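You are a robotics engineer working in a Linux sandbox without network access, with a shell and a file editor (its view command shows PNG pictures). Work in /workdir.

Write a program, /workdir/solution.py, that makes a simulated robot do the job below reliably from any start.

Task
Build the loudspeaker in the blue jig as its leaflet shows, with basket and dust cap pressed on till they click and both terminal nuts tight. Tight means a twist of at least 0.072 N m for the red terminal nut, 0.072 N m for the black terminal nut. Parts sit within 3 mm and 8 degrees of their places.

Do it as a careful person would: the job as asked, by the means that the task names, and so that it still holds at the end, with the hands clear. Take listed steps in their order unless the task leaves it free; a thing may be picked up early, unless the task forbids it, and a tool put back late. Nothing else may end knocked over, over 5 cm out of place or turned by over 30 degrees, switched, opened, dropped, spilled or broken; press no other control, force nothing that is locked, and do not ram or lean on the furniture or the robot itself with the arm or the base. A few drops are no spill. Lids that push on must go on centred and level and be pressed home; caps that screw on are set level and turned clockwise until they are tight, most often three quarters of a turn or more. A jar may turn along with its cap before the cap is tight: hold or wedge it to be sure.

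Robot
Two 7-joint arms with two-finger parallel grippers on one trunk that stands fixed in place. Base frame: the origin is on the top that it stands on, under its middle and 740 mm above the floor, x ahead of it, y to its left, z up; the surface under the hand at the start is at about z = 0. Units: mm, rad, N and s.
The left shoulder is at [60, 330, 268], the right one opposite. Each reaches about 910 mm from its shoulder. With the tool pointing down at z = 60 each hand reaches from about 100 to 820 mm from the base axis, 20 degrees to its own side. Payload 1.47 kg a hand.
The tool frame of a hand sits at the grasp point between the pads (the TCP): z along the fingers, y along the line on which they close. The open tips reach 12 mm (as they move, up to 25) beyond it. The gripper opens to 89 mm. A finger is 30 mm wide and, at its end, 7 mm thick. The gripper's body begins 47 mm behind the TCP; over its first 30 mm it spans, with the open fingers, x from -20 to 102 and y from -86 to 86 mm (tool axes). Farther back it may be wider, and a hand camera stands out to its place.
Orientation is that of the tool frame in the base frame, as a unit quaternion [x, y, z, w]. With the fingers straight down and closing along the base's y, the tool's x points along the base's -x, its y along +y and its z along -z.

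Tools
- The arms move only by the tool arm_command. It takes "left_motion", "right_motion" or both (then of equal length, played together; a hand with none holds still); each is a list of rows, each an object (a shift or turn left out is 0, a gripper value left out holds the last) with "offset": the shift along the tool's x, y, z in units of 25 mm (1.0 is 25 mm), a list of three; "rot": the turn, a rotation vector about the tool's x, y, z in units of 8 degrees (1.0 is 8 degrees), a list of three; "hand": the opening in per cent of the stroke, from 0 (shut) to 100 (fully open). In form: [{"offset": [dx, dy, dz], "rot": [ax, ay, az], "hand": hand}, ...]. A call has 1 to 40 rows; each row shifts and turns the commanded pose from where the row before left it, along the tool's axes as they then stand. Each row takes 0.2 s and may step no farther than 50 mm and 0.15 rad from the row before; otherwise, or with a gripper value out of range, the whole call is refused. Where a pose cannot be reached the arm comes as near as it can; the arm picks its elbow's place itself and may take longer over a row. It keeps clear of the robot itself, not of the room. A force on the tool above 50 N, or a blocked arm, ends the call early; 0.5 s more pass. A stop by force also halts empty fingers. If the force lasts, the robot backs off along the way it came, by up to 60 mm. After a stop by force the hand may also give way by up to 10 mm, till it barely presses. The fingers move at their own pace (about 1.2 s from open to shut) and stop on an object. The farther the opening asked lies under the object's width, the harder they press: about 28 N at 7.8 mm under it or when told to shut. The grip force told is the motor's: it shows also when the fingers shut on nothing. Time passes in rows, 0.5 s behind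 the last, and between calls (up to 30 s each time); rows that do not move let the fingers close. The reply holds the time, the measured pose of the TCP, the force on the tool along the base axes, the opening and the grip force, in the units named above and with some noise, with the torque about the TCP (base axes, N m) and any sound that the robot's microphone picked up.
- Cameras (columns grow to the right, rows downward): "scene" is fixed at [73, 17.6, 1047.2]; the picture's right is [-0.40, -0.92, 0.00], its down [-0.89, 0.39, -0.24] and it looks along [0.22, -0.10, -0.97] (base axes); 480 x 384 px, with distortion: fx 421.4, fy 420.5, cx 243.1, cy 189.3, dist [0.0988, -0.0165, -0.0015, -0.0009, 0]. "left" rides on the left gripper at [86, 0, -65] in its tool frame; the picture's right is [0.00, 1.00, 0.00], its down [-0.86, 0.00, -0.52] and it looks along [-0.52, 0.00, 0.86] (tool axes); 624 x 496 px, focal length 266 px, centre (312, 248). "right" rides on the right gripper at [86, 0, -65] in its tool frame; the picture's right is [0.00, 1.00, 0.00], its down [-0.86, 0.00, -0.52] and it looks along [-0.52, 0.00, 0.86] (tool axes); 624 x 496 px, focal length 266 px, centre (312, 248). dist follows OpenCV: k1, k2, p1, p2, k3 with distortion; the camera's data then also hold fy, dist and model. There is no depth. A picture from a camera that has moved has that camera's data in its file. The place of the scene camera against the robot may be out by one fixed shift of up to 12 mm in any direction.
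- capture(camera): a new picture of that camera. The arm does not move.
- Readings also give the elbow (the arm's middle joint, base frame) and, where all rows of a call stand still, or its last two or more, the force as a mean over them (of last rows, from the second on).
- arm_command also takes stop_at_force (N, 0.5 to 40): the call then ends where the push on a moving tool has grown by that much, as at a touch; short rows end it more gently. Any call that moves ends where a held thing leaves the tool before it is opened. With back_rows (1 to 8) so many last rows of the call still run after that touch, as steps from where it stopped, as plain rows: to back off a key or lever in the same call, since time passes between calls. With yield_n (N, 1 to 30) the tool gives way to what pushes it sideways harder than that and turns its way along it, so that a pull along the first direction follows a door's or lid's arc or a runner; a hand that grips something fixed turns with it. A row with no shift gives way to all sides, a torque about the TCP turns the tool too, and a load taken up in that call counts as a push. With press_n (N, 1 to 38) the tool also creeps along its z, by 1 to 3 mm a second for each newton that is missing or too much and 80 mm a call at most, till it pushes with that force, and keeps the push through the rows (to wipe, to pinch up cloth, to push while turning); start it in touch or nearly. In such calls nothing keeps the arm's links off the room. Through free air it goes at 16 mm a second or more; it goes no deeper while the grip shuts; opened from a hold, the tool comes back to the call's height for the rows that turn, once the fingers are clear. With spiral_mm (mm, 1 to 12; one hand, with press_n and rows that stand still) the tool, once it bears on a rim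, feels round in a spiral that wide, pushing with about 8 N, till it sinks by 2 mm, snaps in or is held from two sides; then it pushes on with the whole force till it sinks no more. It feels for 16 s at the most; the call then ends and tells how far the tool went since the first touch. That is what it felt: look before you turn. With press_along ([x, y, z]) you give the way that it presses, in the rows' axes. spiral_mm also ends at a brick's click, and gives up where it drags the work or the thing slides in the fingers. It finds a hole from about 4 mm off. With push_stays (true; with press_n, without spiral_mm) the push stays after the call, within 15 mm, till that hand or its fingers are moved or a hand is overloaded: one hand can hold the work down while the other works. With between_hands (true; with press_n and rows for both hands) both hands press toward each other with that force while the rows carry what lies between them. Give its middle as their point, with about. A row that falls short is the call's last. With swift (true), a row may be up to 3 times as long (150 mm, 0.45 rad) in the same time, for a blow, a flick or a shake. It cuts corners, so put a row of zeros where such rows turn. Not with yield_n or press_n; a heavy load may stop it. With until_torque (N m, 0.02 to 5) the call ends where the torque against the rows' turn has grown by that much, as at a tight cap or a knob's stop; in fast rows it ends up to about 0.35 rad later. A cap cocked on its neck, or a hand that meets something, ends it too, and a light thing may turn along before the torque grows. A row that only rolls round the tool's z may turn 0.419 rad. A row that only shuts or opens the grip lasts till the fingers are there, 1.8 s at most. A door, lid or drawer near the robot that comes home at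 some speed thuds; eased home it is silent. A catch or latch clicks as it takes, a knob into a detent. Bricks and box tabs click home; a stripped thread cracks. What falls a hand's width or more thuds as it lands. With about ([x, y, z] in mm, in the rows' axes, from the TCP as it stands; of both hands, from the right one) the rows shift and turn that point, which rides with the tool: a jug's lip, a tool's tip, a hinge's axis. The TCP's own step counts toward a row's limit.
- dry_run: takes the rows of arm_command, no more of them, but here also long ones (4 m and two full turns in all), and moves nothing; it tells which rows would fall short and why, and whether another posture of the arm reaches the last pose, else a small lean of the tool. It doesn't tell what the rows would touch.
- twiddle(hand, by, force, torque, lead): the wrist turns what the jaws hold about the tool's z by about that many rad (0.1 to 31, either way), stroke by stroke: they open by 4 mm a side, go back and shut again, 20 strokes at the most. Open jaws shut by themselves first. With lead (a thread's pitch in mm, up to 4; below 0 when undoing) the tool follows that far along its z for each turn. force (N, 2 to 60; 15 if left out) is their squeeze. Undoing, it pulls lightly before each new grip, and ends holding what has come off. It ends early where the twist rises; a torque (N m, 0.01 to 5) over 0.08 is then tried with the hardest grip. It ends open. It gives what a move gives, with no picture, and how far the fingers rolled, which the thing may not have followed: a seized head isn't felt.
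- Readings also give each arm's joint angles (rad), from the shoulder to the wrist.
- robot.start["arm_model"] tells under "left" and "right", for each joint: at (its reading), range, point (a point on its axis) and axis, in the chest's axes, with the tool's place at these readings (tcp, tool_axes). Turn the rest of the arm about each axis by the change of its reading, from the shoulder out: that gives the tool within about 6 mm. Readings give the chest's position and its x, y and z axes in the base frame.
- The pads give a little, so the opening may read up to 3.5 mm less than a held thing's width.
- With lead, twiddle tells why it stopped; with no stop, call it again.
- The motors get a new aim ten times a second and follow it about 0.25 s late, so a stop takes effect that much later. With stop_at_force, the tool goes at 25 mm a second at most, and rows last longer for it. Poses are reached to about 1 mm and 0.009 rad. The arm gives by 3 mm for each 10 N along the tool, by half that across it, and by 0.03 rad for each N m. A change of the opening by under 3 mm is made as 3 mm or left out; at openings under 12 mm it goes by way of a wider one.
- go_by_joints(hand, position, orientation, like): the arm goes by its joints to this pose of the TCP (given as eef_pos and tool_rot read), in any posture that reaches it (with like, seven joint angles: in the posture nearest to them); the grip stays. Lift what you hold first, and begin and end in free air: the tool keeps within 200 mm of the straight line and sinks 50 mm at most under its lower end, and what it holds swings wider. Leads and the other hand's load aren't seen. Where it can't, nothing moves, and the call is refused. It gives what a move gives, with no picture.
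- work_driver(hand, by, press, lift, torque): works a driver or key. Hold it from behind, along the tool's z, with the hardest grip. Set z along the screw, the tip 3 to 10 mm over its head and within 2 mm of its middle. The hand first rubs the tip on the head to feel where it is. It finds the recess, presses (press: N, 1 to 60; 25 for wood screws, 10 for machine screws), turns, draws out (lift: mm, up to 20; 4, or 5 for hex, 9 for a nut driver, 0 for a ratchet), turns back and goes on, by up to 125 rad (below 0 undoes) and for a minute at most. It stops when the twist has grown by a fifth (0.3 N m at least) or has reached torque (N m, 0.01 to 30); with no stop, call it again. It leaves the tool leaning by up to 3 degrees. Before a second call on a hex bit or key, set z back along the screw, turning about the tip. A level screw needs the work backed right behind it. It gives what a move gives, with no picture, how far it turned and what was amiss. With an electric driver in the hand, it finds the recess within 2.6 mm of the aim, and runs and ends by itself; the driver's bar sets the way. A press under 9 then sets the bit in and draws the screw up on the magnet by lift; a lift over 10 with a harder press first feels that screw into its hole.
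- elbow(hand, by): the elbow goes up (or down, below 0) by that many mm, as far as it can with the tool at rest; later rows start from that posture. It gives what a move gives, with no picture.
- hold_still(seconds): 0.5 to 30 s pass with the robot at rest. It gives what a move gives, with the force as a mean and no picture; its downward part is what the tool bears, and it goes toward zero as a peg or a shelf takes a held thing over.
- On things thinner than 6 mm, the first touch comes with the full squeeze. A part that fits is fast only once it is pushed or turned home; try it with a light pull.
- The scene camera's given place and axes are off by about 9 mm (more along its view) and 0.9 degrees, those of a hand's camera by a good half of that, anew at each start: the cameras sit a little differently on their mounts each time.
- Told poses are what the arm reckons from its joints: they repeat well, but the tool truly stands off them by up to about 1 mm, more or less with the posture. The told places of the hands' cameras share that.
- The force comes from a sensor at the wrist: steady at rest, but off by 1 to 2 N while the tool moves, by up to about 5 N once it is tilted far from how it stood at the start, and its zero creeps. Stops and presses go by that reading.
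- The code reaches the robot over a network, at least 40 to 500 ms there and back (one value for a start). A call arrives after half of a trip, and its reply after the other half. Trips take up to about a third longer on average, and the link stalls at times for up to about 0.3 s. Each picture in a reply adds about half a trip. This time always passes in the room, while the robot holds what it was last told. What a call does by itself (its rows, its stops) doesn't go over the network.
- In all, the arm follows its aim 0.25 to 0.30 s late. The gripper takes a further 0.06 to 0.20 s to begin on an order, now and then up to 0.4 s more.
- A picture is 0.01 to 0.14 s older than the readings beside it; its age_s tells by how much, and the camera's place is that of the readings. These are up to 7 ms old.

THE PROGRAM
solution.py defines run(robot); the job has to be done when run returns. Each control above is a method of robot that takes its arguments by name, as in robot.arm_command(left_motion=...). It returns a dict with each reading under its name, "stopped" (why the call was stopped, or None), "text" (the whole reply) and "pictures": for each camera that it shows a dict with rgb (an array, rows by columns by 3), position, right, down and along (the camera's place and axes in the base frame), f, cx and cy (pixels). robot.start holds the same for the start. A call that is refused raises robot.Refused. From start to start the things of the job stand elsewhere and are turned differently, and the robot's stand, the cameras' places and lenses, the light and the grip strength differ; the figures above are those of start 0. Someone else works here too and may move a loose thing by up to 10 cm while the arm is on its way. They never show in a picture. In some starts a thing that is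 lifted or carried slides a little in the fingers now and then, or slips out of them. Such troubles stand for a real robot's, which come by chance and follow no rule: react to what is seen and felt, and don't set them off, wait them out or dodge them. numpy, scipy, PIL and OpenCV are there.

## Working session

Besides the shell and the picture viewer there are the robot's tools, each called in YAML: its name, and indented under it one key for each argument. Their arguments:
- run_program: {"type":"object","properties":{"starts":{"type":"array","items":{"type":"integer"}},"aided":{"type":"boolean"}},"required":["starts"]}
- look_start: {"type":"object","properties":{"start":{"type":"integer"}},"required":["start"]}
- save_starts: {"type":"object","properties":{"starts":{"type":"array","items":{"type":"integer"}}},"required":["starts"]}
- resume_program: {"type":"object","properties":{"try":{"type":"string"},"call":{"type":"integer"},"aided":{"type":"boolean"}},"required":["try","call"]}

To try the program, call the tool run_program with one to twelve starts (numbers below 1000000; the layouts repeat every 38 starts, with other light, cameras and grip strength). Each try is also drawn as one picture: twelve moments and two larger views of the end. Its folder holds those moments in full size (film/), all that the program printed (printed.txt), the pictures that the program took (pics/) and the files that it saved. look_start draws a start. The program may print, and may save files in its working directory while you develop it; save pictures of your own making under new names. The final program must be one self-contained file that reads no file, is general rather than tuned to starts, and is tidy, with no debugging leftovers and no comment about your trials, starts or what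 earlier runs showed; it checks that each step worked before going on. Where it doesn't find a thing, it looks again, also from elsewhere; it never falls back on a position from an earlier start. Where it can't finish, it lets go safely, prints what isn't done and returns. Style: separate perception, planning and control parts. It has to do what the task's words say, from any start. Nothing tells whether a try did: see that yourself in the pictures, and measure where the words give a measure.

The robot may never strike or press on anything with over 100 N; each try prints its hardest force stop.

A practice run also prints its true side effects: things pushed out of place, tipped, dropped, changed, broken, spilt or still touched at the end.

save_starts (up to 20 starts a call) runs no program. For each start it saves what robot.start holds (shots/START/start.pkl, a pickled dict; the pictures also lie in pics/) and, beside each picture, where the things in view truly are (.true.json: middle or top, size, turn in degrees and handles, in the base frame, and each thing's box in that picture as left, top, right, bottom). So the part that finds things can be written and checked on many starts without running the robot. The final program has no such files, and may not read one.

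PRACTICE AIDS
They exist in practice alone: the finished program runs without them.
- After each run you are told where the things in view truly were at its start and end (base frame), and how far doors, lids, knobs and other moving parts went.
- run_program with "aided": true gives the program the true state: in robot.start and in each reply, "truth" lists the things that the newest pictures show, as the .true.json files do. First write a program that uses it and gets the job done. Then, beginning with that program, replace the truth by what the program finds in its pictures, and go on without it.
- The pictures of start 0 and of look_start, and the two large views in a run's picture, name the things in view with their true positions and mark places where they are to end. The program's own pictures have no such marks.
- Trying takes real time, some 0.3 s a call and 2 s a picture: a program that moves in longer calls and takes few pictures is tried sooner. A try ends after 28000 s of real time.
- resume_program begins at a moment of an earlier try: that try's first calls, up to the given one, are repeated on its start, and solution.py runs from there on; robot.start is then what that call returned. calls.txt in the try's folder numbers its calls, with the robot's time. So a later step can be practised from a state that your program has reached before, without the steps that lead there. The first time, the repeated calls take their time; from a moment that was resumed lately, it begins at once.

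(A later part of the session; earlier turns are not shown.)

```bash
cd /workdir && cat src/a_*.py src/b_*.py
```

```text
"""Builds the loudspeaker in the blue jig, in the order of its leaflet.

The file has five parts: geometry, models of the things, perception, planning and control.
Lengths are in mm, forces in N, and angles in degrees except for joints. A pose is a 4 x 4 matrix.
"""
import itertools
import re
from collections import Counter
from dataclasses import dataclass, field

import cv2
import numpy as np
from scipy import ndimage
from scipy.optimize import least_squares
from scipy.sparse.csgraph import dijkstra
from scipy.spatial import cKDTree
from scipy.spatial.transform import Rotation

# ======================================================================================
# Geometry
# ======================================================================================

UP = np.array([0.0, 0.0, 1.0])


def shift(x=0.0, y=0.0, z=0.0):
    pose = np.eye(4)
    pose[:3, 3] = x, y, z
    return pose


def turn(x=0.0, y=0.0, z=0.0):
    """The pose that turns by a rotation vector."""
    pose = np.eye(4)
    pose[:3, :3] = cv2.Rodrigues(np.radians([x, y, z]).astype(float))[0]
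    return pose


def flat(x, y, z=0.0, yaw=0.0):
    return shift(x, y, z) @ turn(z=yaw)


def inverse(pose):
    result = np.eye(4)
    result[:3, :3] = pose[:3, :3].T
    result[:3, 3] = -pose[:3, :3].T @ pose[:3, 3]
    return result


def carry(pose, points):
    """Takes points from a pose's own frame to the frame that the pose is given in."""
    return np.asarray(points, float) @ pose[:3, :3].T + pose[:3, 3]


def nudged(pose, step):
    """Shifts a pose by step[:3] and turns it about its own origin by step[3:], in the outer axes."""
    result = turn(*step[3:]) @ pose
    result[:3, 3] = pose[:3, 3] + step[:3]
    return result


def step_between(start, end):
    """The step that nudges one pose into another."""
    rotation = Rotation.from_matrix(end[:3, :3] @ start[:3, :3].T).as_rotvec(degrees=True)
    return np.r_[end[:3, 3] - start[:3, 3], rotation]


def length(vectors):
    return np.linalg.norm(vectors, axis=-1)


def unit(vectors):
    return vectors / np.maximum(length(vectors), 1e-9)[..., None]


def wrap(degrees):
    return (degrees + 180.0) % 360.0 - 180.0


def heading(vector):
    return float(np.degrees(np.arctan2(vector[1], vector[0])))


def toward(degrees):
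    """Level unit vectors with these headings."""
    angle = np.radians(degrees)
    return np.stack([np.cos(angle), np.sin(angle), np.zeros_like(angle)], -1)


def yaw_of(pose):
    return heading(pose[:3, 0])


def tilt_of(pose):
    return float(np.degrees(np.arccos(np.clip(pose[2, 2], -1, 1))))


def apart(first, second):
    """The level distance between two poses."""
    return float(length(first[:2, 3] - second[:2, 3]))


def spaced(start, end, spacing):
    """The middles of equal pieces, none longer than the spacing, of a line or an interval."""
    start, end = np.asarray(start, float), np.asarray(end, float)
    count = max(1, int(np.ceil(np.linalg.norm(end - start) / spacing)))
    return start + np.multiply.outer((np.arange(count) + 0.5) / count, end - start)


def grid(*axes):
    """All combinations of the values along some axes, as rows."""
    return np.stack(np.meshgrid(*axes, indexing='ij'), -1).reshape(-1, len(axes)).astype(float)


# ======================================================================================
# Models of the things
# ======================================================================================


def line_edge(start, end, spacing):
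    """Points along a straight edge, each with the edge's direction, as rows of six."""
    points = spaced(start, end, spacing)
    return np.c_[points, np.tile(unit(np.subtract(end, start)), (len(points), 1))]


class Lathe:
    """A solid of revolution about an upright axis. Its profile of (r, z) runs anticlockwise."""

    CELL = 0.1

    def __init__(self, paint, profile, at=(0.0, 0.0), arc=180.0):
        self.paint, self.arc, self.at = paint, arc, np.array([*at, 0.0])
        self.profile = np.array(profile, float)
        self.sides = list(zip(self.profile, np.roll(self.profile, -1, 0)))
        cells = np.round(self.profile / self.CELL).astype(np.int32) + [0, 1]
        section = np.zeros(cells.max(0)[::-1] + 2, np.uint8)
        self.section = cv2.erode(cv2.fillPoly(section, [cells], 1), None).astype(bool)

    def contains(self, points):
        x, y, z = np.moveaxis(points - self.at, -1, 0)
        rows = np.clip(z / self.CELL + 1.5, 0, self.section.shape[0] - 1).astype(int)
        columns = np.minimum(np.sqrt(x * x + y * y) / self.CELL + 0.5, self.section.shape[1] - 1)
        inside = self.section[rows, columns.astype(int)]
        return inside if self.arc >= 180 else inside & (np.abs(y) < x * np.tan(np.radians(self.arc)))

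    def point(self, corner, angle):
        return self.at + corner[0] * toward(angle) + corner[1] * UP

    def circle(self, corner, spacing):
        angles = spaced(-self.arc, self.arc, np.degrees(spacing / corner[0]))
        return np.c_[self.point(corner, angles), toward(angles + 90)]

    def edges(self, eye, spacing):
        """Its creases, and the lines where its curved sides turn away from the eye."""
        found = [self.circle(corner, spacing) for corner in self.profile if corner[0] > 0]
        eye = eye - self.at
        for start, end in self.sides:
            out, up = end - start
            angles = [-self.arc, self.arc] if self.arc < 180 else []
            if abs(up) > 1 and start[0] + end[0] > 0:
                cosine = (start[0] + (eye[2] - start[1]) * out / up) / max(length(eye[:2]), 1e-6)
                if abs(cosine) < 1:
                    angles += [wrap(heading(eye) + side * np.degrees(np.arccos(cosine))) for side in (1, -1)]
            found += [line_edge(self.point(start, angle), self.point(end, angle), spacing)
                      for angle in angles if abs(angle) <= self.arc]
        return np.vstack(found)

    def skin(self, spacing):
        return np.vstack([self.circle(corner, spacing)[:, :3] for start, end in self.sides
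                          for corner in [start, *spaced(start, end, spacing)] if corner[0] > 0])


class Box:
    """A cuboid between two corners, which are given in the frame of a pose."""

    def __init__(self, paint, low, high, pose=np.eye(4)):
        self.paint = paint
        self.half = np.abs(np.subtract(high, low)) / 2
        self.pose = pose @ shift(*np.add(low, high) / 2)

    def contains(self, points):
        return (np.abs(carry(inverse(self.pose), points)) < self.half - 0.05).all(-1)

    def distance(self, points):
        beyond = np.abs(carry(inverse(self.pose), points)) - self.half
        return length(np.maximum(beyond, 0)) + np.minimum(beyond.max(-1), 0)

    def hides(self, eye, points, margin):
        eye, points = carry(inverse(self.pose), eye), carry(inverse(self.pose), points)
        faces = np.array([-self.half - margin, self.half + margin])[:, None]
        crossings = (faces - eye) / (points - eye + 1e-9)
        enters, leaves = crossings.min(0).max(-1), crossings.max(0).min(-1)
        return np.maximum(enters, 0) < np.minimum(leaves, 1)

    def edges(self, eye, spacing):
        corners = [np.array(signs) for signs in itertools.product((-1, 1), repeat=3)]
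        return np.vstack([line_edge(*carry(self.pose, [a * self.half, b * self.half]), spacing)
                          for a, b in itertools.combinations(corners, 2) if (a != b).sum() == 1])

    def skin(self, spacing):
        axes = [np.linspace(-1, 1, int(2 * half / spacing) + 2) for half in self.half]
        grid = np.stack(np.meshgrid(*axes), -1).reshape(-1, 3)
        return carry(self.pose, grid[np.abs(grid).max(1) == 1] * self.half)


class Post:
    """An upright cylinder that stands on the table."""

    def __init__(self, at, radius, height):
        self.at, self.radius, self.height = np.array(at, float), radius, height

    def distance(self, points):
        return np.maximum(length(points[..., :2] - self.at) - self.radius, points[..., 2] - self.height)

    def hides(self, eye, points, margin):
        rays = points - eye
        nearest = rays[:, :2] @ (self.at - eye[:2]) / (length(rays[:, :2]) ** 2 + 1e-9)
        under_top = (self.height - eye[2]) / np.minimum(rays[:, 2], -1e-9)
        return self.distance(eye + rays * np.clip(np.maximum(nearest, under_top), 0, 1)[:, None]) < margin


class Shape:
    """The union of some solids. It stands on z = 0."""

    def __init__(self, name, solids, round_=True):
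        self.name, self.solids, self.round = name, solids, round_
        rough = np.vstack([solid.skin(8.0) for solid in solids])
        self.radius, self.height = length(rough[:, :2]).max(), rough[:, 2].max()
        self.spacing = max(0.8, self.radius / 22)
        skins = [solid.skin(1.5 * self.spacing) for solid in solids]
        self.skin = np.vstack(skins)
        self.skin_paints = np.repeat([solid.paint for solid in solids], [len(skin) for skin in skins])
        self.bounds = np.array([self.skin.min(0) - 0.5, self.skin.max(0) + 0.5])

    def __repr__(self):
        return self.name

    def trace(self, eye, points):
        """For rays from the eye through the points: the paint first met ('' for none), and how far off."""
        rays = unit(points - eye)
        crossings = (self.bounds[:, None] - eye) / (rays + 1e-9)
        enters, leaves = crossings.min(0).max(-1), crossings.max(0).min(-1)
        depths = np.linspace(enters, leaves, int(np.clip((leaves - enters).max() / 0.4, 8, 110)), axis=1)
        samples = eye + rays[:, None] * depths[..., None]
        paints, nearest = np.full(len(points), '', self.skin_paints.dtype), np.full(len(points), np.inf)
        for solid in self.solids:
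            depth = np.where(solid.contains(samples), depths, np.inf).min(1)
            paints[depth < nearest] = solid.paint
            nearest = np.minimum(nearest, depth)
        return paints, nearest

    def visible_edges(self, eye):
        """Edge points that the eye sees, their directions, and whether the paint changes across them."""
        edges = np.vstack([solid.edges(eye, self.spacing) for solid in self.solids])
        points, along = edges[:, :3], edges[:, 3:]
        across = 0.45 * unit(np.cross(along, points - eye))
        (left, left_depth), (right, right_depth) = (self.trace(eye, points + side * across) for side in (1, -1))
        depth = length(points - eye)
        seen = (np.maximum(left_depth, right_depth) > depth - 0.6) & (np.minimum(left_depth, right_depth) > depth - 6)
        return points[seen], along[seen], (left != right)[seen]


def tube(paint, inner, outer, bottom, top, **where):
    return Lathe(paint, [(inner, bottom), (outer, bottom), (outer, top), (inner, top)], **where)


def pin(radius, bottom, top, point, at):
    """A steel pin with a pointed end."""
    profile = [(0, bottom), (radius, bottom), (radius, top - point), (1.5, top), (0, top)]
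    return Lathe('steel', profile, at)


def collar(paint):
    return Shape(f'{paint} collar', [tube(paint, 3.0, 7.5, 0, 8)])


def nut(paint):
    profile = [(2.5, 0), (7.5, 0), (7.5, 2), (10.25, 2), (10.25, 12), (2.5, 12)]
    return Shape(f'{paint} nut', [Lathe(paint, profile)])


STUDS = {'red': (-78.0, 18.0), 'black': (-78.0, -18.0)}
GASKET_RADIUS = 55.9

POLE_PLATE = Shape('pole plate', [Lathe('steel', [
    (0, 0), (28, 0), (28, 5), (15.5, 5), (15.5, 6.7), (14.3, 8), (9, 8), (9, 21), (8, 22), (0, 22)])])
COPPER_RING = Shape('copper ring', [Lathe('copper', [
    (10.3, 0), (13, 0), (13, 5.7), (10.3, 5.7), (9.6, 5), (9.6, 0.7)])])
MAGNET = Shape('ring magnet', [tube('black', 16.1, 28.9, 0, 12)])
TOP_PLATE = Shape('top plate', [Lathe('brass', [
    (11.8, 0), (15, 0), (15, 2), (27, 2), (27, 7), (14.4, 7), (14.4, 11), (12.4, 11), (11.8, 10.4)])])
BASKET = Shape('basket', [
    Lathe('steel', [(15, 0), (32.5, 0), (32.5, 14), (31, 14), (29.6, 12.8), (29.6, 12), (23.3, 12), (23.3, 3),
                    (15, 3)]),
    Lathe('steel', [(48, 36), (64, 36), (64, 43), (62, 43), (61, 42), (61, 40.5), (56.5, 40.5), (56.5, 39),
                    (48.5, 39)]),
    *(Box('steel', (0, -7, -1), (31, 7, 1), turn(z=yaw) @ shift(31.5, 0, 11) @ turn(y=-53))
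      for yaw in range(45, 360, 90)),
    Box('wood', (-90, -29.5, 35.5), (-62, 29.5, 38.7)),
    *(pin(2.4, 38.7, 57.3, 1.5, at) for at in STUDS.values())], round_=False)
COLLARS = {paint: collar(paint) for paint in STUDS}
NUTS = {paint: nut(paint) for paint in STUDS}
SPIDER = Shape('spider', [Lathe('amber', [(11.5, 0), (28.8, 0), (28.8, 1.6), (14, 2), (14, 7.8), (11.5, 7.8)])])
CONE = Shape('cone', [
    Lathe('black', [(10.4, 24.5), (44, 44), (56, 44), (56, 45.3), (50.5, 45.3), (48.5, 48), (45.5, 48),
                    (43, 45.3), (10.4, 26.5)]),
    tube('copper', 9.8, 11, 0, 42.5)])
DUST_CAP = Shape('dust cap', [Lathe('black', [
    (0, 0), (14.9, 0), (14.9, 6), (12.6, 9.6), (9, 12.2), (4.6, 13.6), (0, 14)])])
GASKET = Shape('gasket segment', [tube('grey', 51.3, 60.5, 0, 9, at=(-GASKET_RADIUS, 0), arc=40)], round_=False)
JIG = Shape('jig', [
    Box('blue', (-93.4, -51.4, 0), (45.7, 51.4, 6)), tube('blue', 29.3, 33.7, 6, 9),
    *(pin(4.5, 6, 76, 5, (-77, side * 35.3)) for side in (1, -1))], round_=False)
JIG_REVERSED = flat(-48, 0, 0, 180)
CONE_STAND = Shape('cone stand', [Box('wood', (-35, -35, 0), (35, 35, 8)), tube('wood', 0, 8.5, 8, 24)], round_=False)
LEAFLET = Shape('leaflet', [Box('paper', (0, -210, -2), (326, 210, 0), shift(z=1.5) @ turn(y=-54))], round_=False)


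@dataclass(eq=False)
class Thing:
    shape: Shape
    pose: np.ndarray

    @property
    def place(self):
        return self.pose[:3, 3]

    @property
    def middle(self):
        return carry(self.pose, UP * self.shape.height / 2)

    def skin(self):
        return carry(self.pose, self.shape.skin)

    def contains(self, points):
        points = carry(inverse(self.pose), points)
        return np.any([solid.contains(points) for solid in self.shape.solids], 0)

    def may_meet(self, eye, rays):
        return length(np.cross(rays, self.middle - eye)) < np.hypot(self.shape.radius, self.shape.height / 2)

    def overlaps(self, other):
        """Whether it takes up the same room as another thing, and does not just rest on it."""
        raised = Thing(self.shape, shift(z=1.5) @ self.pose)
        near = apart(self.pose, other.pose) < self.shape.radius + other.shape.radius
        return near and max(raised.contains(other.skin()).mean(), other.contains(raised.skin()).mean()) > 0.12

    def turned_over(self):
        return Thing(self.shape, self.pose @ shift(z=self.shape.height) @ turn(x=180))


@dataclass(eq=False)
class Load(Thing):
    """A thing in the hand, with its pose in the tool frame and its width between the fingers."""
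    width: float


REVERSIBLE = (COPPER_RING, MAGNET, GASKET, *COLLARS.values())
RIGHT_FOOT, RIGHT_COLUMN = Post((60, -330), 64, 14), Post((60, -330), 49, 320)
LEFT_ARM_PARKED = [Post((60, 330), 64, 600), Box('white', (-60, 190, 470), (520, 560, 750)),
                   Box('white', (370, 380, 380), (600, 600, 750))]
MAST = [Post((0, 0), 50, 50), Post((0, 0), 40, 95), Box('black', (-90, -28, 90), (85, 28, 130)),
        Box('black', (-32, -22, 0), (22, 22, 900), shift(-24, 0, 117) @ turn(y=-7))]
SELF_MARGIN = 5.0
FULL_OPENING = 88.9
CAMERA_MOUNT = shift(86, 0, -65) @ turn(y=-31.15) @ turn(z=90)


def tool_pose(place, yaw, pitch=0.0):
    """Fingers down, with the camera on the side that the yaw points to. Pitch lowers that side."""
    return shift(*place) @ turn(z=yaw) @ turn(y=pitch) @ turn(x=180)


def tip_reach(opening):
    """How far the fingertips stand beyond the TCP. They swing on links of 55 mm."""
    return np.sqrt(55.0 ** 2 - (opening / 2 - 9) ** 2) - 29.9


def finger_boxes(opening):
    """Pad, rib, pivot and knuckle of each finger, in the tool frame."""
    tips = [turn(z=side) @ shift(0, opening / 2, tip_reach(opening)) for side in (0, 180)]
    corners = [((-15.5, 0, -38), (15.5, 7, 0)), ((-10, 7, -38), (10, 13, -6)),
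               ((-14, 0, -55), (14, 24, -35)), ((-9, 10, -85), (9, 55 - opening / 7, -50))]
    return [Box('black', low, high, tip) for low, high in corners for tip in tips]


def hand_boxes(opening):
    """The fingers, the gripper's body and the camera, in the tool frame."""
    return finger_boxes(opening) + [Box('white', (-34, -54, -150), (34, 54, -47)),
                                    Box('black', (-58, -18, -125), (-30, 18, -80)),
                                    Box('black', (-14, -14, -30), (14, 14, 0), CAMERA_MOUNT)]
```

```bash
cd /workdir && cat src/c_*.py src/d_*.py
```

```text
# ======================================================================================
# Perception: pictures, and models fitted to their edges
# ======================================================================================


class Camera:
    """A hand camera: its lens, its pose in the tool frame, and the hue that it gives the table."""

    def __init__(self, picture):
        self.focal, self.centre = picture['f'], np.array([picture['cx'], picture['cy']]) - 0.5
        self.mount, self.table_hue = CAMERA_MOUNT, None


def sample(image, pixels):
    pixels = np.asarray(pixels, np.float32)
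    values = cv2.remap(image, pixels.reshape(len(pixels), -1, 2), None, cv2.INTER_LINEAR,
                       borderMode=cv2.BORDER_REPLICATE)
    return values.reshape(pixels.shape[:-1] + image.shape[2:])


def edge_field(image, floor):
    """The direction of the edge at each pixel as a doubled angle, with a length from 0 (flat) to 1 (sharp)."""
    right, down = (cv2.Scharr(image, cv2.CV_32F, *order, scale=1 / 32) for order in ((1, 0), (0, 1)))
    xx, yy, xy = (right * right).sum(2), (down * down).sum(2), (right * down).sum(2)
    return np.dstack([xx - yy, 2 * xy]) / (xx + yy + np.float32(floor ** 2))[..., None]


def tints_of(tones):
    """How blue, how green and how bright each pixel is, on logarithmic scales."""
    return 2 * np.log(tones) @ np.float32([[-1, -0.5, 1 / 3], [0, 1, 1 / 3], [1, -0.5, 1 / 3]])


def local_mean(image, mask, radius, default, least):
    """The mean of the masked pixels round each pixel. Where there are hardly any, it goes over to a default."""
    total, share = (cv2.GaussianBlur(np.float32(part), (0, 0), radius) for part in (image * mask[..., None], mask))
    return np.float32((total + least * default) / (share[..., None] + least))


def doubled(directions):
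    x, y = np.moveaxis(directions, -1, 0)
    return np.stack([x * x - y * y, 2 * x * y], -1)


class Sight:
    """What the hand camera has before it at some pose of the tool."""

    def __init__(self, tool, camera, opening):
        self.tool, self.camera, self.fingers = tool, camera, finger_boxes(opening)

    @property
    def pose(self):
        return self.tool @ self.camera.mount

    @property
    def eye(self):
        return self.pose[:3, 3]

    def project(self, points):
        local = carry(inverse(self.pose), points)
        return local[..., :2] / np.maximum(local[..., 2:], 1e-3) * self.camera.focal + self.camera.centre

    def rays(self, pixels):
        slopes = (np.asarray(pixels, float) - self.camera.centre) / self.camera.focal
        return unit(np.insert(slopes, 2, 1.0, axis=-1) @ self.pose[:3, :3].T)

    def frames(self, points):
        return (np.abs(self.project(points) - self.camera.centre) < self.camera.centre - 4).all(-1)

    def shows(self, points, margin=0.8):
        """Whether points lie within the picture and not behind the fingers."""
        seen, local = self.frames(points), carry(inverse(self.tool), points)
        for box in self.fingers:
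            seen[seen] = ~box.hides(self.camera.mount[:3, 3], local[seen], margin)
        return seen


class View(Sight):
    """A picture of the hand camera."""

    def __init__(self, picture, camera, opening):
        told = shift(*picture['position'])
        told[:3, :3] = Rotation.from_matrix(np.c_[picture['right'], picture['down'], picture['along']]).as_matrix()
        super().__init__(told @ inverse(CAMERA_MOUNT), camera, opening)
        self.rgb = np.ascontiguousarray(picture['rgb'], np.uint8)
        self.tones = cv2.GaussianBlur(np.sqrt(self.rgb + np.float32(10)), (0, 0), 0.6)
        self.grain = float(np.median(length(np.diff(self.tones[::4], axis=1)))) + 0.015
        self.edges = edge_field(self.tones, 2.5 * self.grain)
        self.tints = self.against_table(tints_of(self.tones))

    def against_table(self, tints):
        """Takes the table's hue and its brightness nearby off the tints, and with them the light's cast."""
        if self.camera.table_hue is None:
            spots = grid(range(130, 440, 6), range(-460, 0, 6), [0])
            hues = sample(tints, self.project(spots[self.shows(spots, 4)]))[:, :2]
            self.camera.table_hue = np.median(hues[hues[:, 0] < np.percentile(hues[:, 0], 20) + 0.05], 0)
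        tints[..., :2] -= self.camera.table_hue
        small = cv2.resize(tints, None, fx=1 / 8, fy=1 / 8, interpolation=cv2.INTER_AREA)
        blue, green, bright = cv2.split(small)
        wide = local_mean(small, np.hypot(blue, green) < 0.07, 15, UP * bright.mean(), 1e-3)
        shade = np.clip(wide[..., 2] - bright, 0, None)
        table = (np.hypot(blue - 0.16 * shade, green) < 0.06) & (shade < 0.66)
        return tints - cv2.resize(local_mean(small, table, 3, wide, 0.1), tints.shape[1::-1])


def unhidden(view, points, others):
    """Whether a view shows these points, with some other things about."""
    seen = view.shows(points)
    for other in others:
        doubtful = np.flatnonzero(seen & other.may_meet(view.eye, unit(points - view.eye)))
        if len(doubtful):
            back = inverse(other.pose)
            depth = other.shape.trace(carry(back, view.eye), carry(back, points[doubtful]))[1]
            seen[doubtful] = depth > length(points[doubtful] - view.eye) - 2
    return seen


class Outline:
    """The edges of a thing that one view should show, and where the picture has them."""

    CREASE_WEIGHT = 0.25

    def __init__(self, view, points, along, weights, share=1.0):
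        self.view, self.points, self.along, self.weights, self.share = view, points, along, weights, share
        self.targets = self.normals = self.found = None

    @classmethod
    def of(cls, thing, view, others=()):
        points, along, bold = thing.shape.visible_edges(carry(inverse(thing.pose), view.eye))
        seen = unhidden(view, carry(thing.pose, points), others)
        weights = np.where(bold, 1.0, cls.CREASE_WEIGHT)
        return cls(view, points[seen], along[seen], weights[seen], (seen & bold).sum() / max(bold.sum(), 1))

    def drawn(self, pose):
        """The pixels of the edge points, and the edges' normals there."""
        pixels = self.view.project(carry(pose, self.points))
        along = unit(self.view.project(carry(pose, self.points + 0.1 * self.along)) - pixels)
        return pixels, along[:, ::-1] * [-1, 1]

    def agreement(self, pose, shifts):
        """For each shift of the pose, how well each edge point lies along an edge of the picture."""
        pixels = self.view.project(carry(pose, self.points) + shifts[:, None])
        return (sample(self.view.edges, pixels) * doubled(self.drawn(pose)[1])).sum(-1)

    def snap(self, pose, reach):
        """Finds, for each edge point, the picture's edge within so many pixels across it."""
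        pixels, self.normals = self.drawn(pose)
        steps = np.arange(-reach - 1, reach + 1.1, 0.5)
        tones = sample(self.view.tones, pixels[:, None] + self.normals[:, None] * steps[:, None])
        slopes, steps = length(tones[:, 2:] - tones[:, :-2]), steps[2:-2]
        before, here, after = slopes[:, :-2], slopes[:, 1:-1], slopes[:, 2:]
        peaks = (here >= before) & (here > after) & (here > 2.2 * self.view.grain)
        rows, best = np.arange(len(pixels)), (peaks * np.sqrt(here) * np.exp(-(steps / reach) ** 2)).argmax(1)
        before, here, after = before[rows, best], here[rows, best], after[rows, best]
        offsets = steps[best] + 0.25 * (after - before) / np.maximum(2 * here - before - after, 1e-6)
        self.found = peaks[rows, best]
        self.targets = pixels + self.normals * (offsets * self.found)[:, None]

    def misses(self, pose):
        return ((self.view.project(carry(pose, self.points)) - self.targets) * self.normals).sum(1)

    def support(self, pose):
        """The share of the bold edges that the picture bears out."""
        self.snap(pose, 1.5)
        met = self.found & (np.abs(self.misses(pose)) < 1.2) & (self.agreement(pose, np.zeros((1, 3)))[0] > 0.2)
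        return float(met[self.weights == 1].mean())


def outlines_of(thing, views, others=(), least=0.2):
    views = [view for view in views if view.frames(thing.skin()[::7]).mean() > least]
    return [outline for outline in (Outline.of(thing, view, others) for view in views) if outline.share > least]


def settle(outlines, poses_for, slack, reaches):
    """Finds the values for which poses_for(values) puts the outlines on the pictures' edges.

    Slack tells how far each value is expected to lie from zero; with none it is held there.
    """
    slack = np.asarray(slack, float)
    values, free = np.zeros(len(slack)), np.flatnonzero(slack)

    def misses(trial):
        return np.concatenate([outline.misses(pose) for outline, pose in zip(outlines, poses_for(trial))])

    for reach in reaches:
        for outline, pose in zip(outlines, poses_for(values)):
            outline.snap(pose, reach)
        trust = np.concatenate([o.weights * o.found * min(1.0, 80 / o.weights.sum()) for o in outlines])
        base = misses(values)
        slopes = np.stack([(misses(values + 0.01 * np.eye(len(slack))[i]) - base) / 0.01 for i in free], 1)
        step = np.zeros(len(free))
        for _ in range(5):
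            weighted = slopes.T * (trust / (1 + ((base + slopes @ step) / (0.3 * reach)) ** 2))
            step = -np.linalg.solve(weighted @ slopes + np.diag(slack[free] ** -2),
                                    weighted @ base + values[free] / slack[free] ** 2)
        values[free] += step
    return values


def search(outlines, pose, span, pitch, turns=(0,)):
    """The level shift, within a span, and the turn at which the outlines agree best with the pictures."""
    steps = np.arange(-span, span + pitch / 2, pitch)
    shifts = np.array([(x, y, 0) for x in steps for y in steps])
    poses = [nudged(pose, [0, 0, 0, 0, 0, angle]) for angle in turns]
    scores = np.array([sum(o.agreement(turned, shifts) @ o.weights for o in outlines) for turned in poses])
    best_turn, best_shift = np.unravel_index(scores.argmax(), scores.shape)
    return shift(*shifts[best_shift]) @ poses[best_turn]


def refine(thing, views, others=(), span=0.0, rise=0.5, tilt=0.0, reaches=(3, 2, 1.5, 1.5)):
    """Fits a thing to some views. Gives the fitted thing and the share of its outline that they bear out.

    Span is how far to search sideways; rise and tilt are how much its height and its tilt may be out.
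    """
    outlines, turnable = outlines_of(thing, views, others), not thing.shape.round or abs(thing.pose[2, 2]) < 0.7
    if outlines and span:
        turns = np.degrees(np.linspace(-span, span, 7) / 60) if turnable else [0]
        thing = Thing(thing.shape, search(outlines, thing.pose, span, max(1.0, span / 7), turns))
        outlines = outlines_of(thing, views, others) if span > 4 else outlines
    if not outlines:
        return thing, 0.0
    slack = [3, 3, rise, tilt, tilt, 4 * turnable]
    step = settle(outlines, lambda values: [nudged(thing.pose, values)] * len(outlines), slack, reaches)
    pose = nudged(thing.pose, step)
    support = np.average([o.support(pose) for o in outlines], weights=[o.share for o in outlines])
    return Thing(thing.shape, pose), float(support)


def calibrate(camera, things, views, reaches):
    """Finds where the camera sits on the hand, and where some things stand, so that all the views agree."""
    pairs = [(index, outline) for index, thing in enumerate(things) for outline in outlines_of(thing, views, least=0.5)]
    mount, poses = camera.mount, [thing.pose for thing in things]

    def poses_for(values):
        camera.mount = nudged(mount, values[:6])
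        for thing, pose, step in zip(things, poses, values[6:].reshape(-1, 6)):
            thing.pose = nudged(pose, step)
        return [things[index].pose for index, _ in pairs]

    slack = [5, 5, 5, 1, 1, 1] + [value for thing in things for value in (5, 5, 0.3, 0, 0, 3 * (not thing.shape.round))]
    poses_for(settle([outline for _, outline in pairs], poses_for, slack, reaches))


# ======================================================================================
# Perception: finding things by their paints and outlines
# ======================================================================================

# For each paint: the least and the most that it is bluer, greener and brighter than the table.
PAINTS = {
    'table': ((-0.04, -0.03, -0.6), (0.04, 0.03, 0.3)),
    'wall': ((0.2, -0.1, -2.0), (0.45, 0.1, 2.0)),
    'paper': ((0.1, -0.05, -0.4), (0.2, 0.02, 0.8)),
    'black': ((0.08, -0.08, -3.0), (0.32, 0.02, -0.46)),
    'grey': ((0.09, -0.04, -0.55), (0.18, 0.02, 0.06)),
    'steel': ((0.17, -0.06, -0.35), (0.38, 0.02, 0.9)),
    'blue': ((0.46, -0.05, -0.6), (0.8, 0.06, 0.3)),
    'red': ((-2.0, -2.0, -1.2), (-0.35, -0.22, 0.2)),
    'copper': ((-1.4, -0.12, -1.3), (-0.25, 0.1, 0.2)),
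    'amber': ((-2.0, 0.12, -1.2), (-0.55, 0.4, 0.2)),
    'brass': ((-0.5, 0.08, -0.6), (-0.05, 0.24, 0.7)),
    'wood': ((-0.5, -0.03, -0.6), (-0.2, 0.1, 0.2)),
}


def likeness(tints, paint):
    low, high = np.float32(PAINTS[paint])
    beyond = (tints - np.clip(tints, low, high)) * np.float32([28, 28, 9])
    return np.exp(-np.einsum('...i,...i', beyond, beyond))


def paint_match(thing, views, others=()):
    """The share of a thing's surface that has the right paint in the views."""
    points, matches = thing.shape.skin[::len(thing.shape.skin) // 90 + 1], []
    for view in views:
        seen = points[unhidden(view, carry(thing.pose, points), others)]
        if len(seen):
            paints = thing.shape.trace(carry(inverse(thing.pose), view.eye), seen)[0]
            tints = sample(view.tints, view.project(carry(thing.pose, seen)))
            matches += [likeness(tints[paints == paint], paint) for paint in set(paints) - {''}]
    return float(np.concatenate(matches).mean()) if matches else 0.0


class Chart:
    """Some views, laid over each other as seen from above."""

    CELL, COARSE = 1.5, 4

    def __init__(self, views, scene, low, high, hiders):
        self.low, counts = np.array(low, float), np.ceil(np.subtract(high, low) / self.CELL / self.COARSE).astype(int)
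        self.size = tuple(counts * self.COARSE)
        spots = np.insert(self.low + (grid(*map(range, counts)) + 0.4) * self.CELL * self.COARSE, 2, 7.0, axis=1)
        self.views, self.weights = views, []
        for view in views:
            seen = scene.in_sight(view, spots)
            seen[seen] = unhidden(view, spots[seen], hiders)
            weight = seen * np.minimum(300 / length(spots - view.eye), 1) ** 4
            self.weights.append(cv2.resize(np.float32(weight).reshape(counts).T, self.size))

    def painted(self, paint, level):
        """How surely each cell, at some height, has a paint."""
        total = 0
        for view, weight in zip(self.views, self.weights):
            if weight.any():
                frame = (inverse(view.pose) @ shift(*self.low, level))[:3, [0, 1, 3]] * [self.CELL, self.CELL, 1]
                frame[:2] = frame[:2] * view.camera.focal + np.outer(view.camera.centre, frame[2])
                total += weight * cv2.warpPerspective(likeness(view.tints, paint), frame, self.size,
                                                      flags=cv2.WARP_INVERSE_MAP | cv2.INTER_LINEAR)
        return total / (sum(self.weights) + np.float32(0.05))

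    def candidates(self, shape, count):
        """The upright poses at which the chart looks most like a shape."""
        steps = np.arange(-int(shape.radius / self.CELL) - 5, int(shape.radius / self.CELL) + 6) * self.CELL
        paints, depths = (values.reshape(len(steps), -1).T for values in shape.trace(1e5 * UP, grid(steps, steps, [0])))
        level, layers = 1e5 - np.median(depths[paints != '']), []
        for paint in [paint for paint in set(shape.skin_paints) if (paints == paint).sum() > 0.1 * (paints != '').sum()]:
            inside = paints == paint
            around = ndimage.binary_dilation(inside, iterations=5) & ~inside
            layers.append((self.painted(paint, level), np.float32(inside / inside.sum() - around / around.sum())))
        yaws = [0] if shape.round else range(0, 360, 9)
        spins = [cv2.getRotationMatrix2D((len(steps) // 2,) * 2, -yaw, 1) for yaw in yaws]
        scores = np.array([np.mean([cv2.filter2D(layer, -1, cv2.warpAffine(pattern, spin, pattern.shape),
                                                 borderType=cv2.BORDER_CONSTANT)
                                    for layer, pattern in layers], 0) for spin in spins])
        return [Thing(shape, flat(*place, 0, yaws[scores[:, row, column].argmax()]))
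                for place, row, column in self.peaks(scores.max(0), 0.15)[:count]]

    def peaks(self, scores, least):
        cells = np.argwhere((scores >= ndimage.maximum_filter(scores, 15)) & (scores > least))
        return [(self.low + self.CELL * cell[::-1], *cell) for cell in sorted(cells, key=lambda cell: -scores[tuple(cell)])]


def best_views(thing, views, scene, others, count):
    """The nearest views that show a fair part of a thing."""
    points = thing.skin()[::len(thing.shape.skin) // 16]
    views = sorted(views, key=lambda view: length(view.eye - thing.middle))
    shown = (view for view in views if scene.in_sight(view, points).mean() > 0.6
             and unhidden(view, points, others).mean() > 0.5)
    return list(itertools.islice(shown, count))


def sketch(view, things):
    """For every fourth pixel of a view: the paint that some things put there, and how far off it is."""
    rows, columns = (range(2, size, 4) for size in view.tints.shape[:2])
    rays = view.rays(grid(rows, columns)[:, ::-1] - 0.5)
    paints, depths = np.full(len(rays), '', 'U8'), 1e4 * view.shows(view.eye + 400 * rays, 3)
    for thing in things:
        near, back = np.flatnonzero(thing.may_meet(view.eye, rays)), inverse(thing.pose)
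        if len(near):
            paint, depth = thing.shape.trace(carry(back, view.eye), carry(back, view.eye + rays[near]))
            ahead = depth < depths[near]
            paints[near[ahead]], depths[near[ahead]] = paint[ahead], depth[ahead]
    return paints.reshape(len(rows), -1), np.float32(depths).reshape(len(rows), -1)


class Traces:
    """What some views show of some paints, apart from what some known things account for."""

    def __init__(self, paints, views, known=()):
        self.views, self.layers = views, {paint: [] for paint in paints}
        for view in views:
            (drawn, depths), size = sketch(view, known), view.tints.shape[1::-1]
            for paint in paints:
                unexplained = cv2.resize(np.float32(~ndimage.binary_dilation(drawn == paint)), size)
                votes = np.minimum(likeness(view.tints, paint) - 0.5, unexplained / 2)
                self.layers[paint].append(np.dstack([votes, cv2.resize(depths, size, interpolation=cv2.INTER_NEAREST)]))

    def at(self, paint, points):
        """How far the views speak for (up to 0.5) or against something of a paint at some points."""
        total = 0
        for view, layer in zip(self.views, self.layers[paint]):
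            votes, depths = np.moveaxis(sample(layer, view.project(points)), -1, 0)
            total += votes * (length(points - view.eye) < depths + 2)
        return total / len(self.views)


def paint_search(thing, traces, spread, groups):
    """Shifts and turns a thing until groups of its points, each with a paint and a weight, best meet the traces."""
    groups = [(paint, carry(thing.pose, points) - thing.middle, weight) for paint, points, weight in groups]
    random, mean, scatter = np.random.default_rng(0), np.zeros(6), np.diag(np.square(spread, dtype=float))
    for _ in range(14):
        steps = random.multivariate_normal(mean, scatter, 300)
        turns = np.swapaxes(Rotation.from_rotvec(steps[:, 3:], degrees=True).as_matrix(), 1, 2)
        scores = sum(weight * traces.at(paint, thing.middle + steps[:, None, :3] + points @ turns).sum(1)
                     for paint, points, weight in groups)
        best = steps[np.argsort(-scores)[:30]]
        mean, scatter = best.mean(0), 0.3 * scatter + 0.8 * np.cov(best.T)
    return Thing(thing.shape, shift(*thing.middle + mean[:3]) @ turn(*mean[3:]) @ shift(*-thing.middle) @ thing.pose)


def examine(thing, views, scene, others, span=4.0, rise=0.5, tilt=0.0):
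    """Fits a thing to the best of some views, and tells how well it matches them, from 0 to 1."""
    views = best_views(thing, views, scene, others, 5)
    if tilt:
        thing, span = refine(thing, views, others, span, rise, tilt, (10, 7, 5, 4, 3))[0], 0
    thing, support = refine(thing, views, others, span, rise, tilt)
    return thing, support * min(1.0, paint_match(thing, views, others) / 0.55)


def cone_candidates(chart, scene):
    """The cone is top-heavy, so it may stand or lie tipped."""
    inside, outside = (np.vstack([radius * toward(np.arange(0.0, 360, 15)) + 45 * UP for radius in radii])
                       for radii in ((35, 46, 53), (59, 66)))
    blots = cv2.GaussianBlur(chart.painted('black', 38), (0, 0), 18, borderType=cv2.BORDER_CONSTANT)
    for place, _, _ in chart.peaks(blots, 0.15)[:3]:
        cone = Thing(CONE, flat(*place, 3))
        views = best_views(cone, chart.views, scene, (), 8)
        if views:
            yield paint_search(cone, Traces(['black'], views), (15, 15, 0.5, 30, 30, 0),
                               [('black', inside, 1), ('black', outside, -1)])


def stray_candidates(shape, views, scene, area):
    """Poses in which a part may lie that has fallen: any way up, on the table or on other things."""
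    paints = [paint for paint, _ in Counter(shape.skin_paints).most_common()]
    traces, sparse = Traces(paints, views, scene.things()), slice(None, None, len(shape.skin) // 90 + 1)
    groups = [(paint, shape.skin[sparse][shape.skin_paints[sparse] == paint], 1) for paint in paints]
    axes = [np.arange(low, high, 4.0) for low, high in (*area.T, (3, 100))]
    spots = grid(*axes).reshape(*map(len, axes), 3)
    votes = np.maximum([traces.at(paints[0], slab) for slab in spots], 0) ** 2
    blots = ndimage.gaussian_filter(votes, np.array([1, 1, 0.4]) * shape.radius / 5)
    cells = np.argwhere((blots >= ndimage.maximum_filter(blots, 7)) & (blots > 0.1 * blots.max()))
    leans = [(0, 0)] + [(lean, yaw) for lean in (60, 120) for yaw in (lean, lean + 120, lean + 240)] + [(180, 0)]
    for cell in sorted(cells, key=lambda cell: -blots[tuple(cell)])[:3]:
        for lean, yaw in leans if shape.round else itertools.product((0, 60), range(0, 360, 72)):
            pose = flat(*spots[tuple(cell)], yaw) @ turn(y=lean) @ shift(z=-shape.height / 2)
            yield paint_search(Thing(shape, pose), traces, [3 + shape.radius / 6] * 3 + [25] * 3, groups)


def find_jig(views, scene, area):
    """The jig, or None. The camera's mount is not known well yet, so each view is matched by itself."""
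    guesses = [thing for view in views for thing in Chart([view], scene, *area, []).candidates(JIG, 1)]
    guesses += [Thing(JIG, thing.pose @ JIG_REVERSED) for thing in guesses]
    fits = max(([examine(guess, [view], scene, (), 14) for view in views] for guess in guesses),
               key=lambda fits: sum(match for _, match in fits), default=[])
    return max(fits, key=lambda fit: fit[1])[0] if sum(match for _, match in fits) > 1.3 else None


def calibrate_on_jig(camera, jig, close_views, views):
    """Calibrates the camera on the jig, taken either way round. Gives the jig, or None if neither way fits."""
    fits = [(0.6, None, CAMERA_MOUNT)]
    for pose in (jig.pose, jig.pose @ JIG_REVERSED) if len(outlines_of(jig, close_views, least=0.5)) > 2 else ():
        camera.mount, guess = CAMERA_MOUNT, Thing(JIG, pose)
        calibrate(camera, [guess], close_views, (24, 20, 16, 12, 8, 5, 3, 2))
        calibrate(camera, [guess], views, (6, 4, 3, 2, 1.5))
        fits.append((refine(guess, close_views)[1], guess, camera.mount))
    print('  jig', [round(fit[0], 2) for fit in fits])  # DEV
    _, jig, camera.mount = max(fits, key=lambda fit: fit[0])
    return jig


def find_leaflet(jig, views):
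    """The leaflet stands propped up behind the jig."""
    leaflet = Thing(LEAFLET, shift(jig.place[0] + 160, jig.place[1]))
    sheet = grid(range(-45, 260, 18), range(-279, 280, 18), [0])
    depths = np.minimum(sheet[:, 0], 210 - np.abs(sheet[:, 1]))
    inside, outside = (carry(turn(y=-54), sheet[chosen]) for chosen in ((depths > 0) & (depths < 45), depths < 0))
    outside[:, 2] = np.maximum(outside[:, 2], 0)
    facing = [view for view in views if (view.eye - leaflet.place) @ turn(y=-54)[:3, 2] > 120]
    facing = sorted(facing, key=lambda view: -view.shows(inside).sum())[:6]
    leaflet = paint_search(leaflet, Traces(['paper'], facing), (40, 60, 0, 0, 0, 4),
                           [('paper', inside, 1), ('paper', outside[::2], -1)])
    return refine(leaflet, facing, span=5)[0]


def find_wall(chart):
    """Where the wall meets the table on the right. It runs parallel to the robot's x."""
    seen = sum(chart.weights) > 0.02
    votes = np.sign(np.sum(seen * (chart.painted('wall', 0) - chart.painted('table', 0)), 1))
    return chart.low[1] + chart.CELL * np.cumsum(votes + 1e-3).argmax()
```

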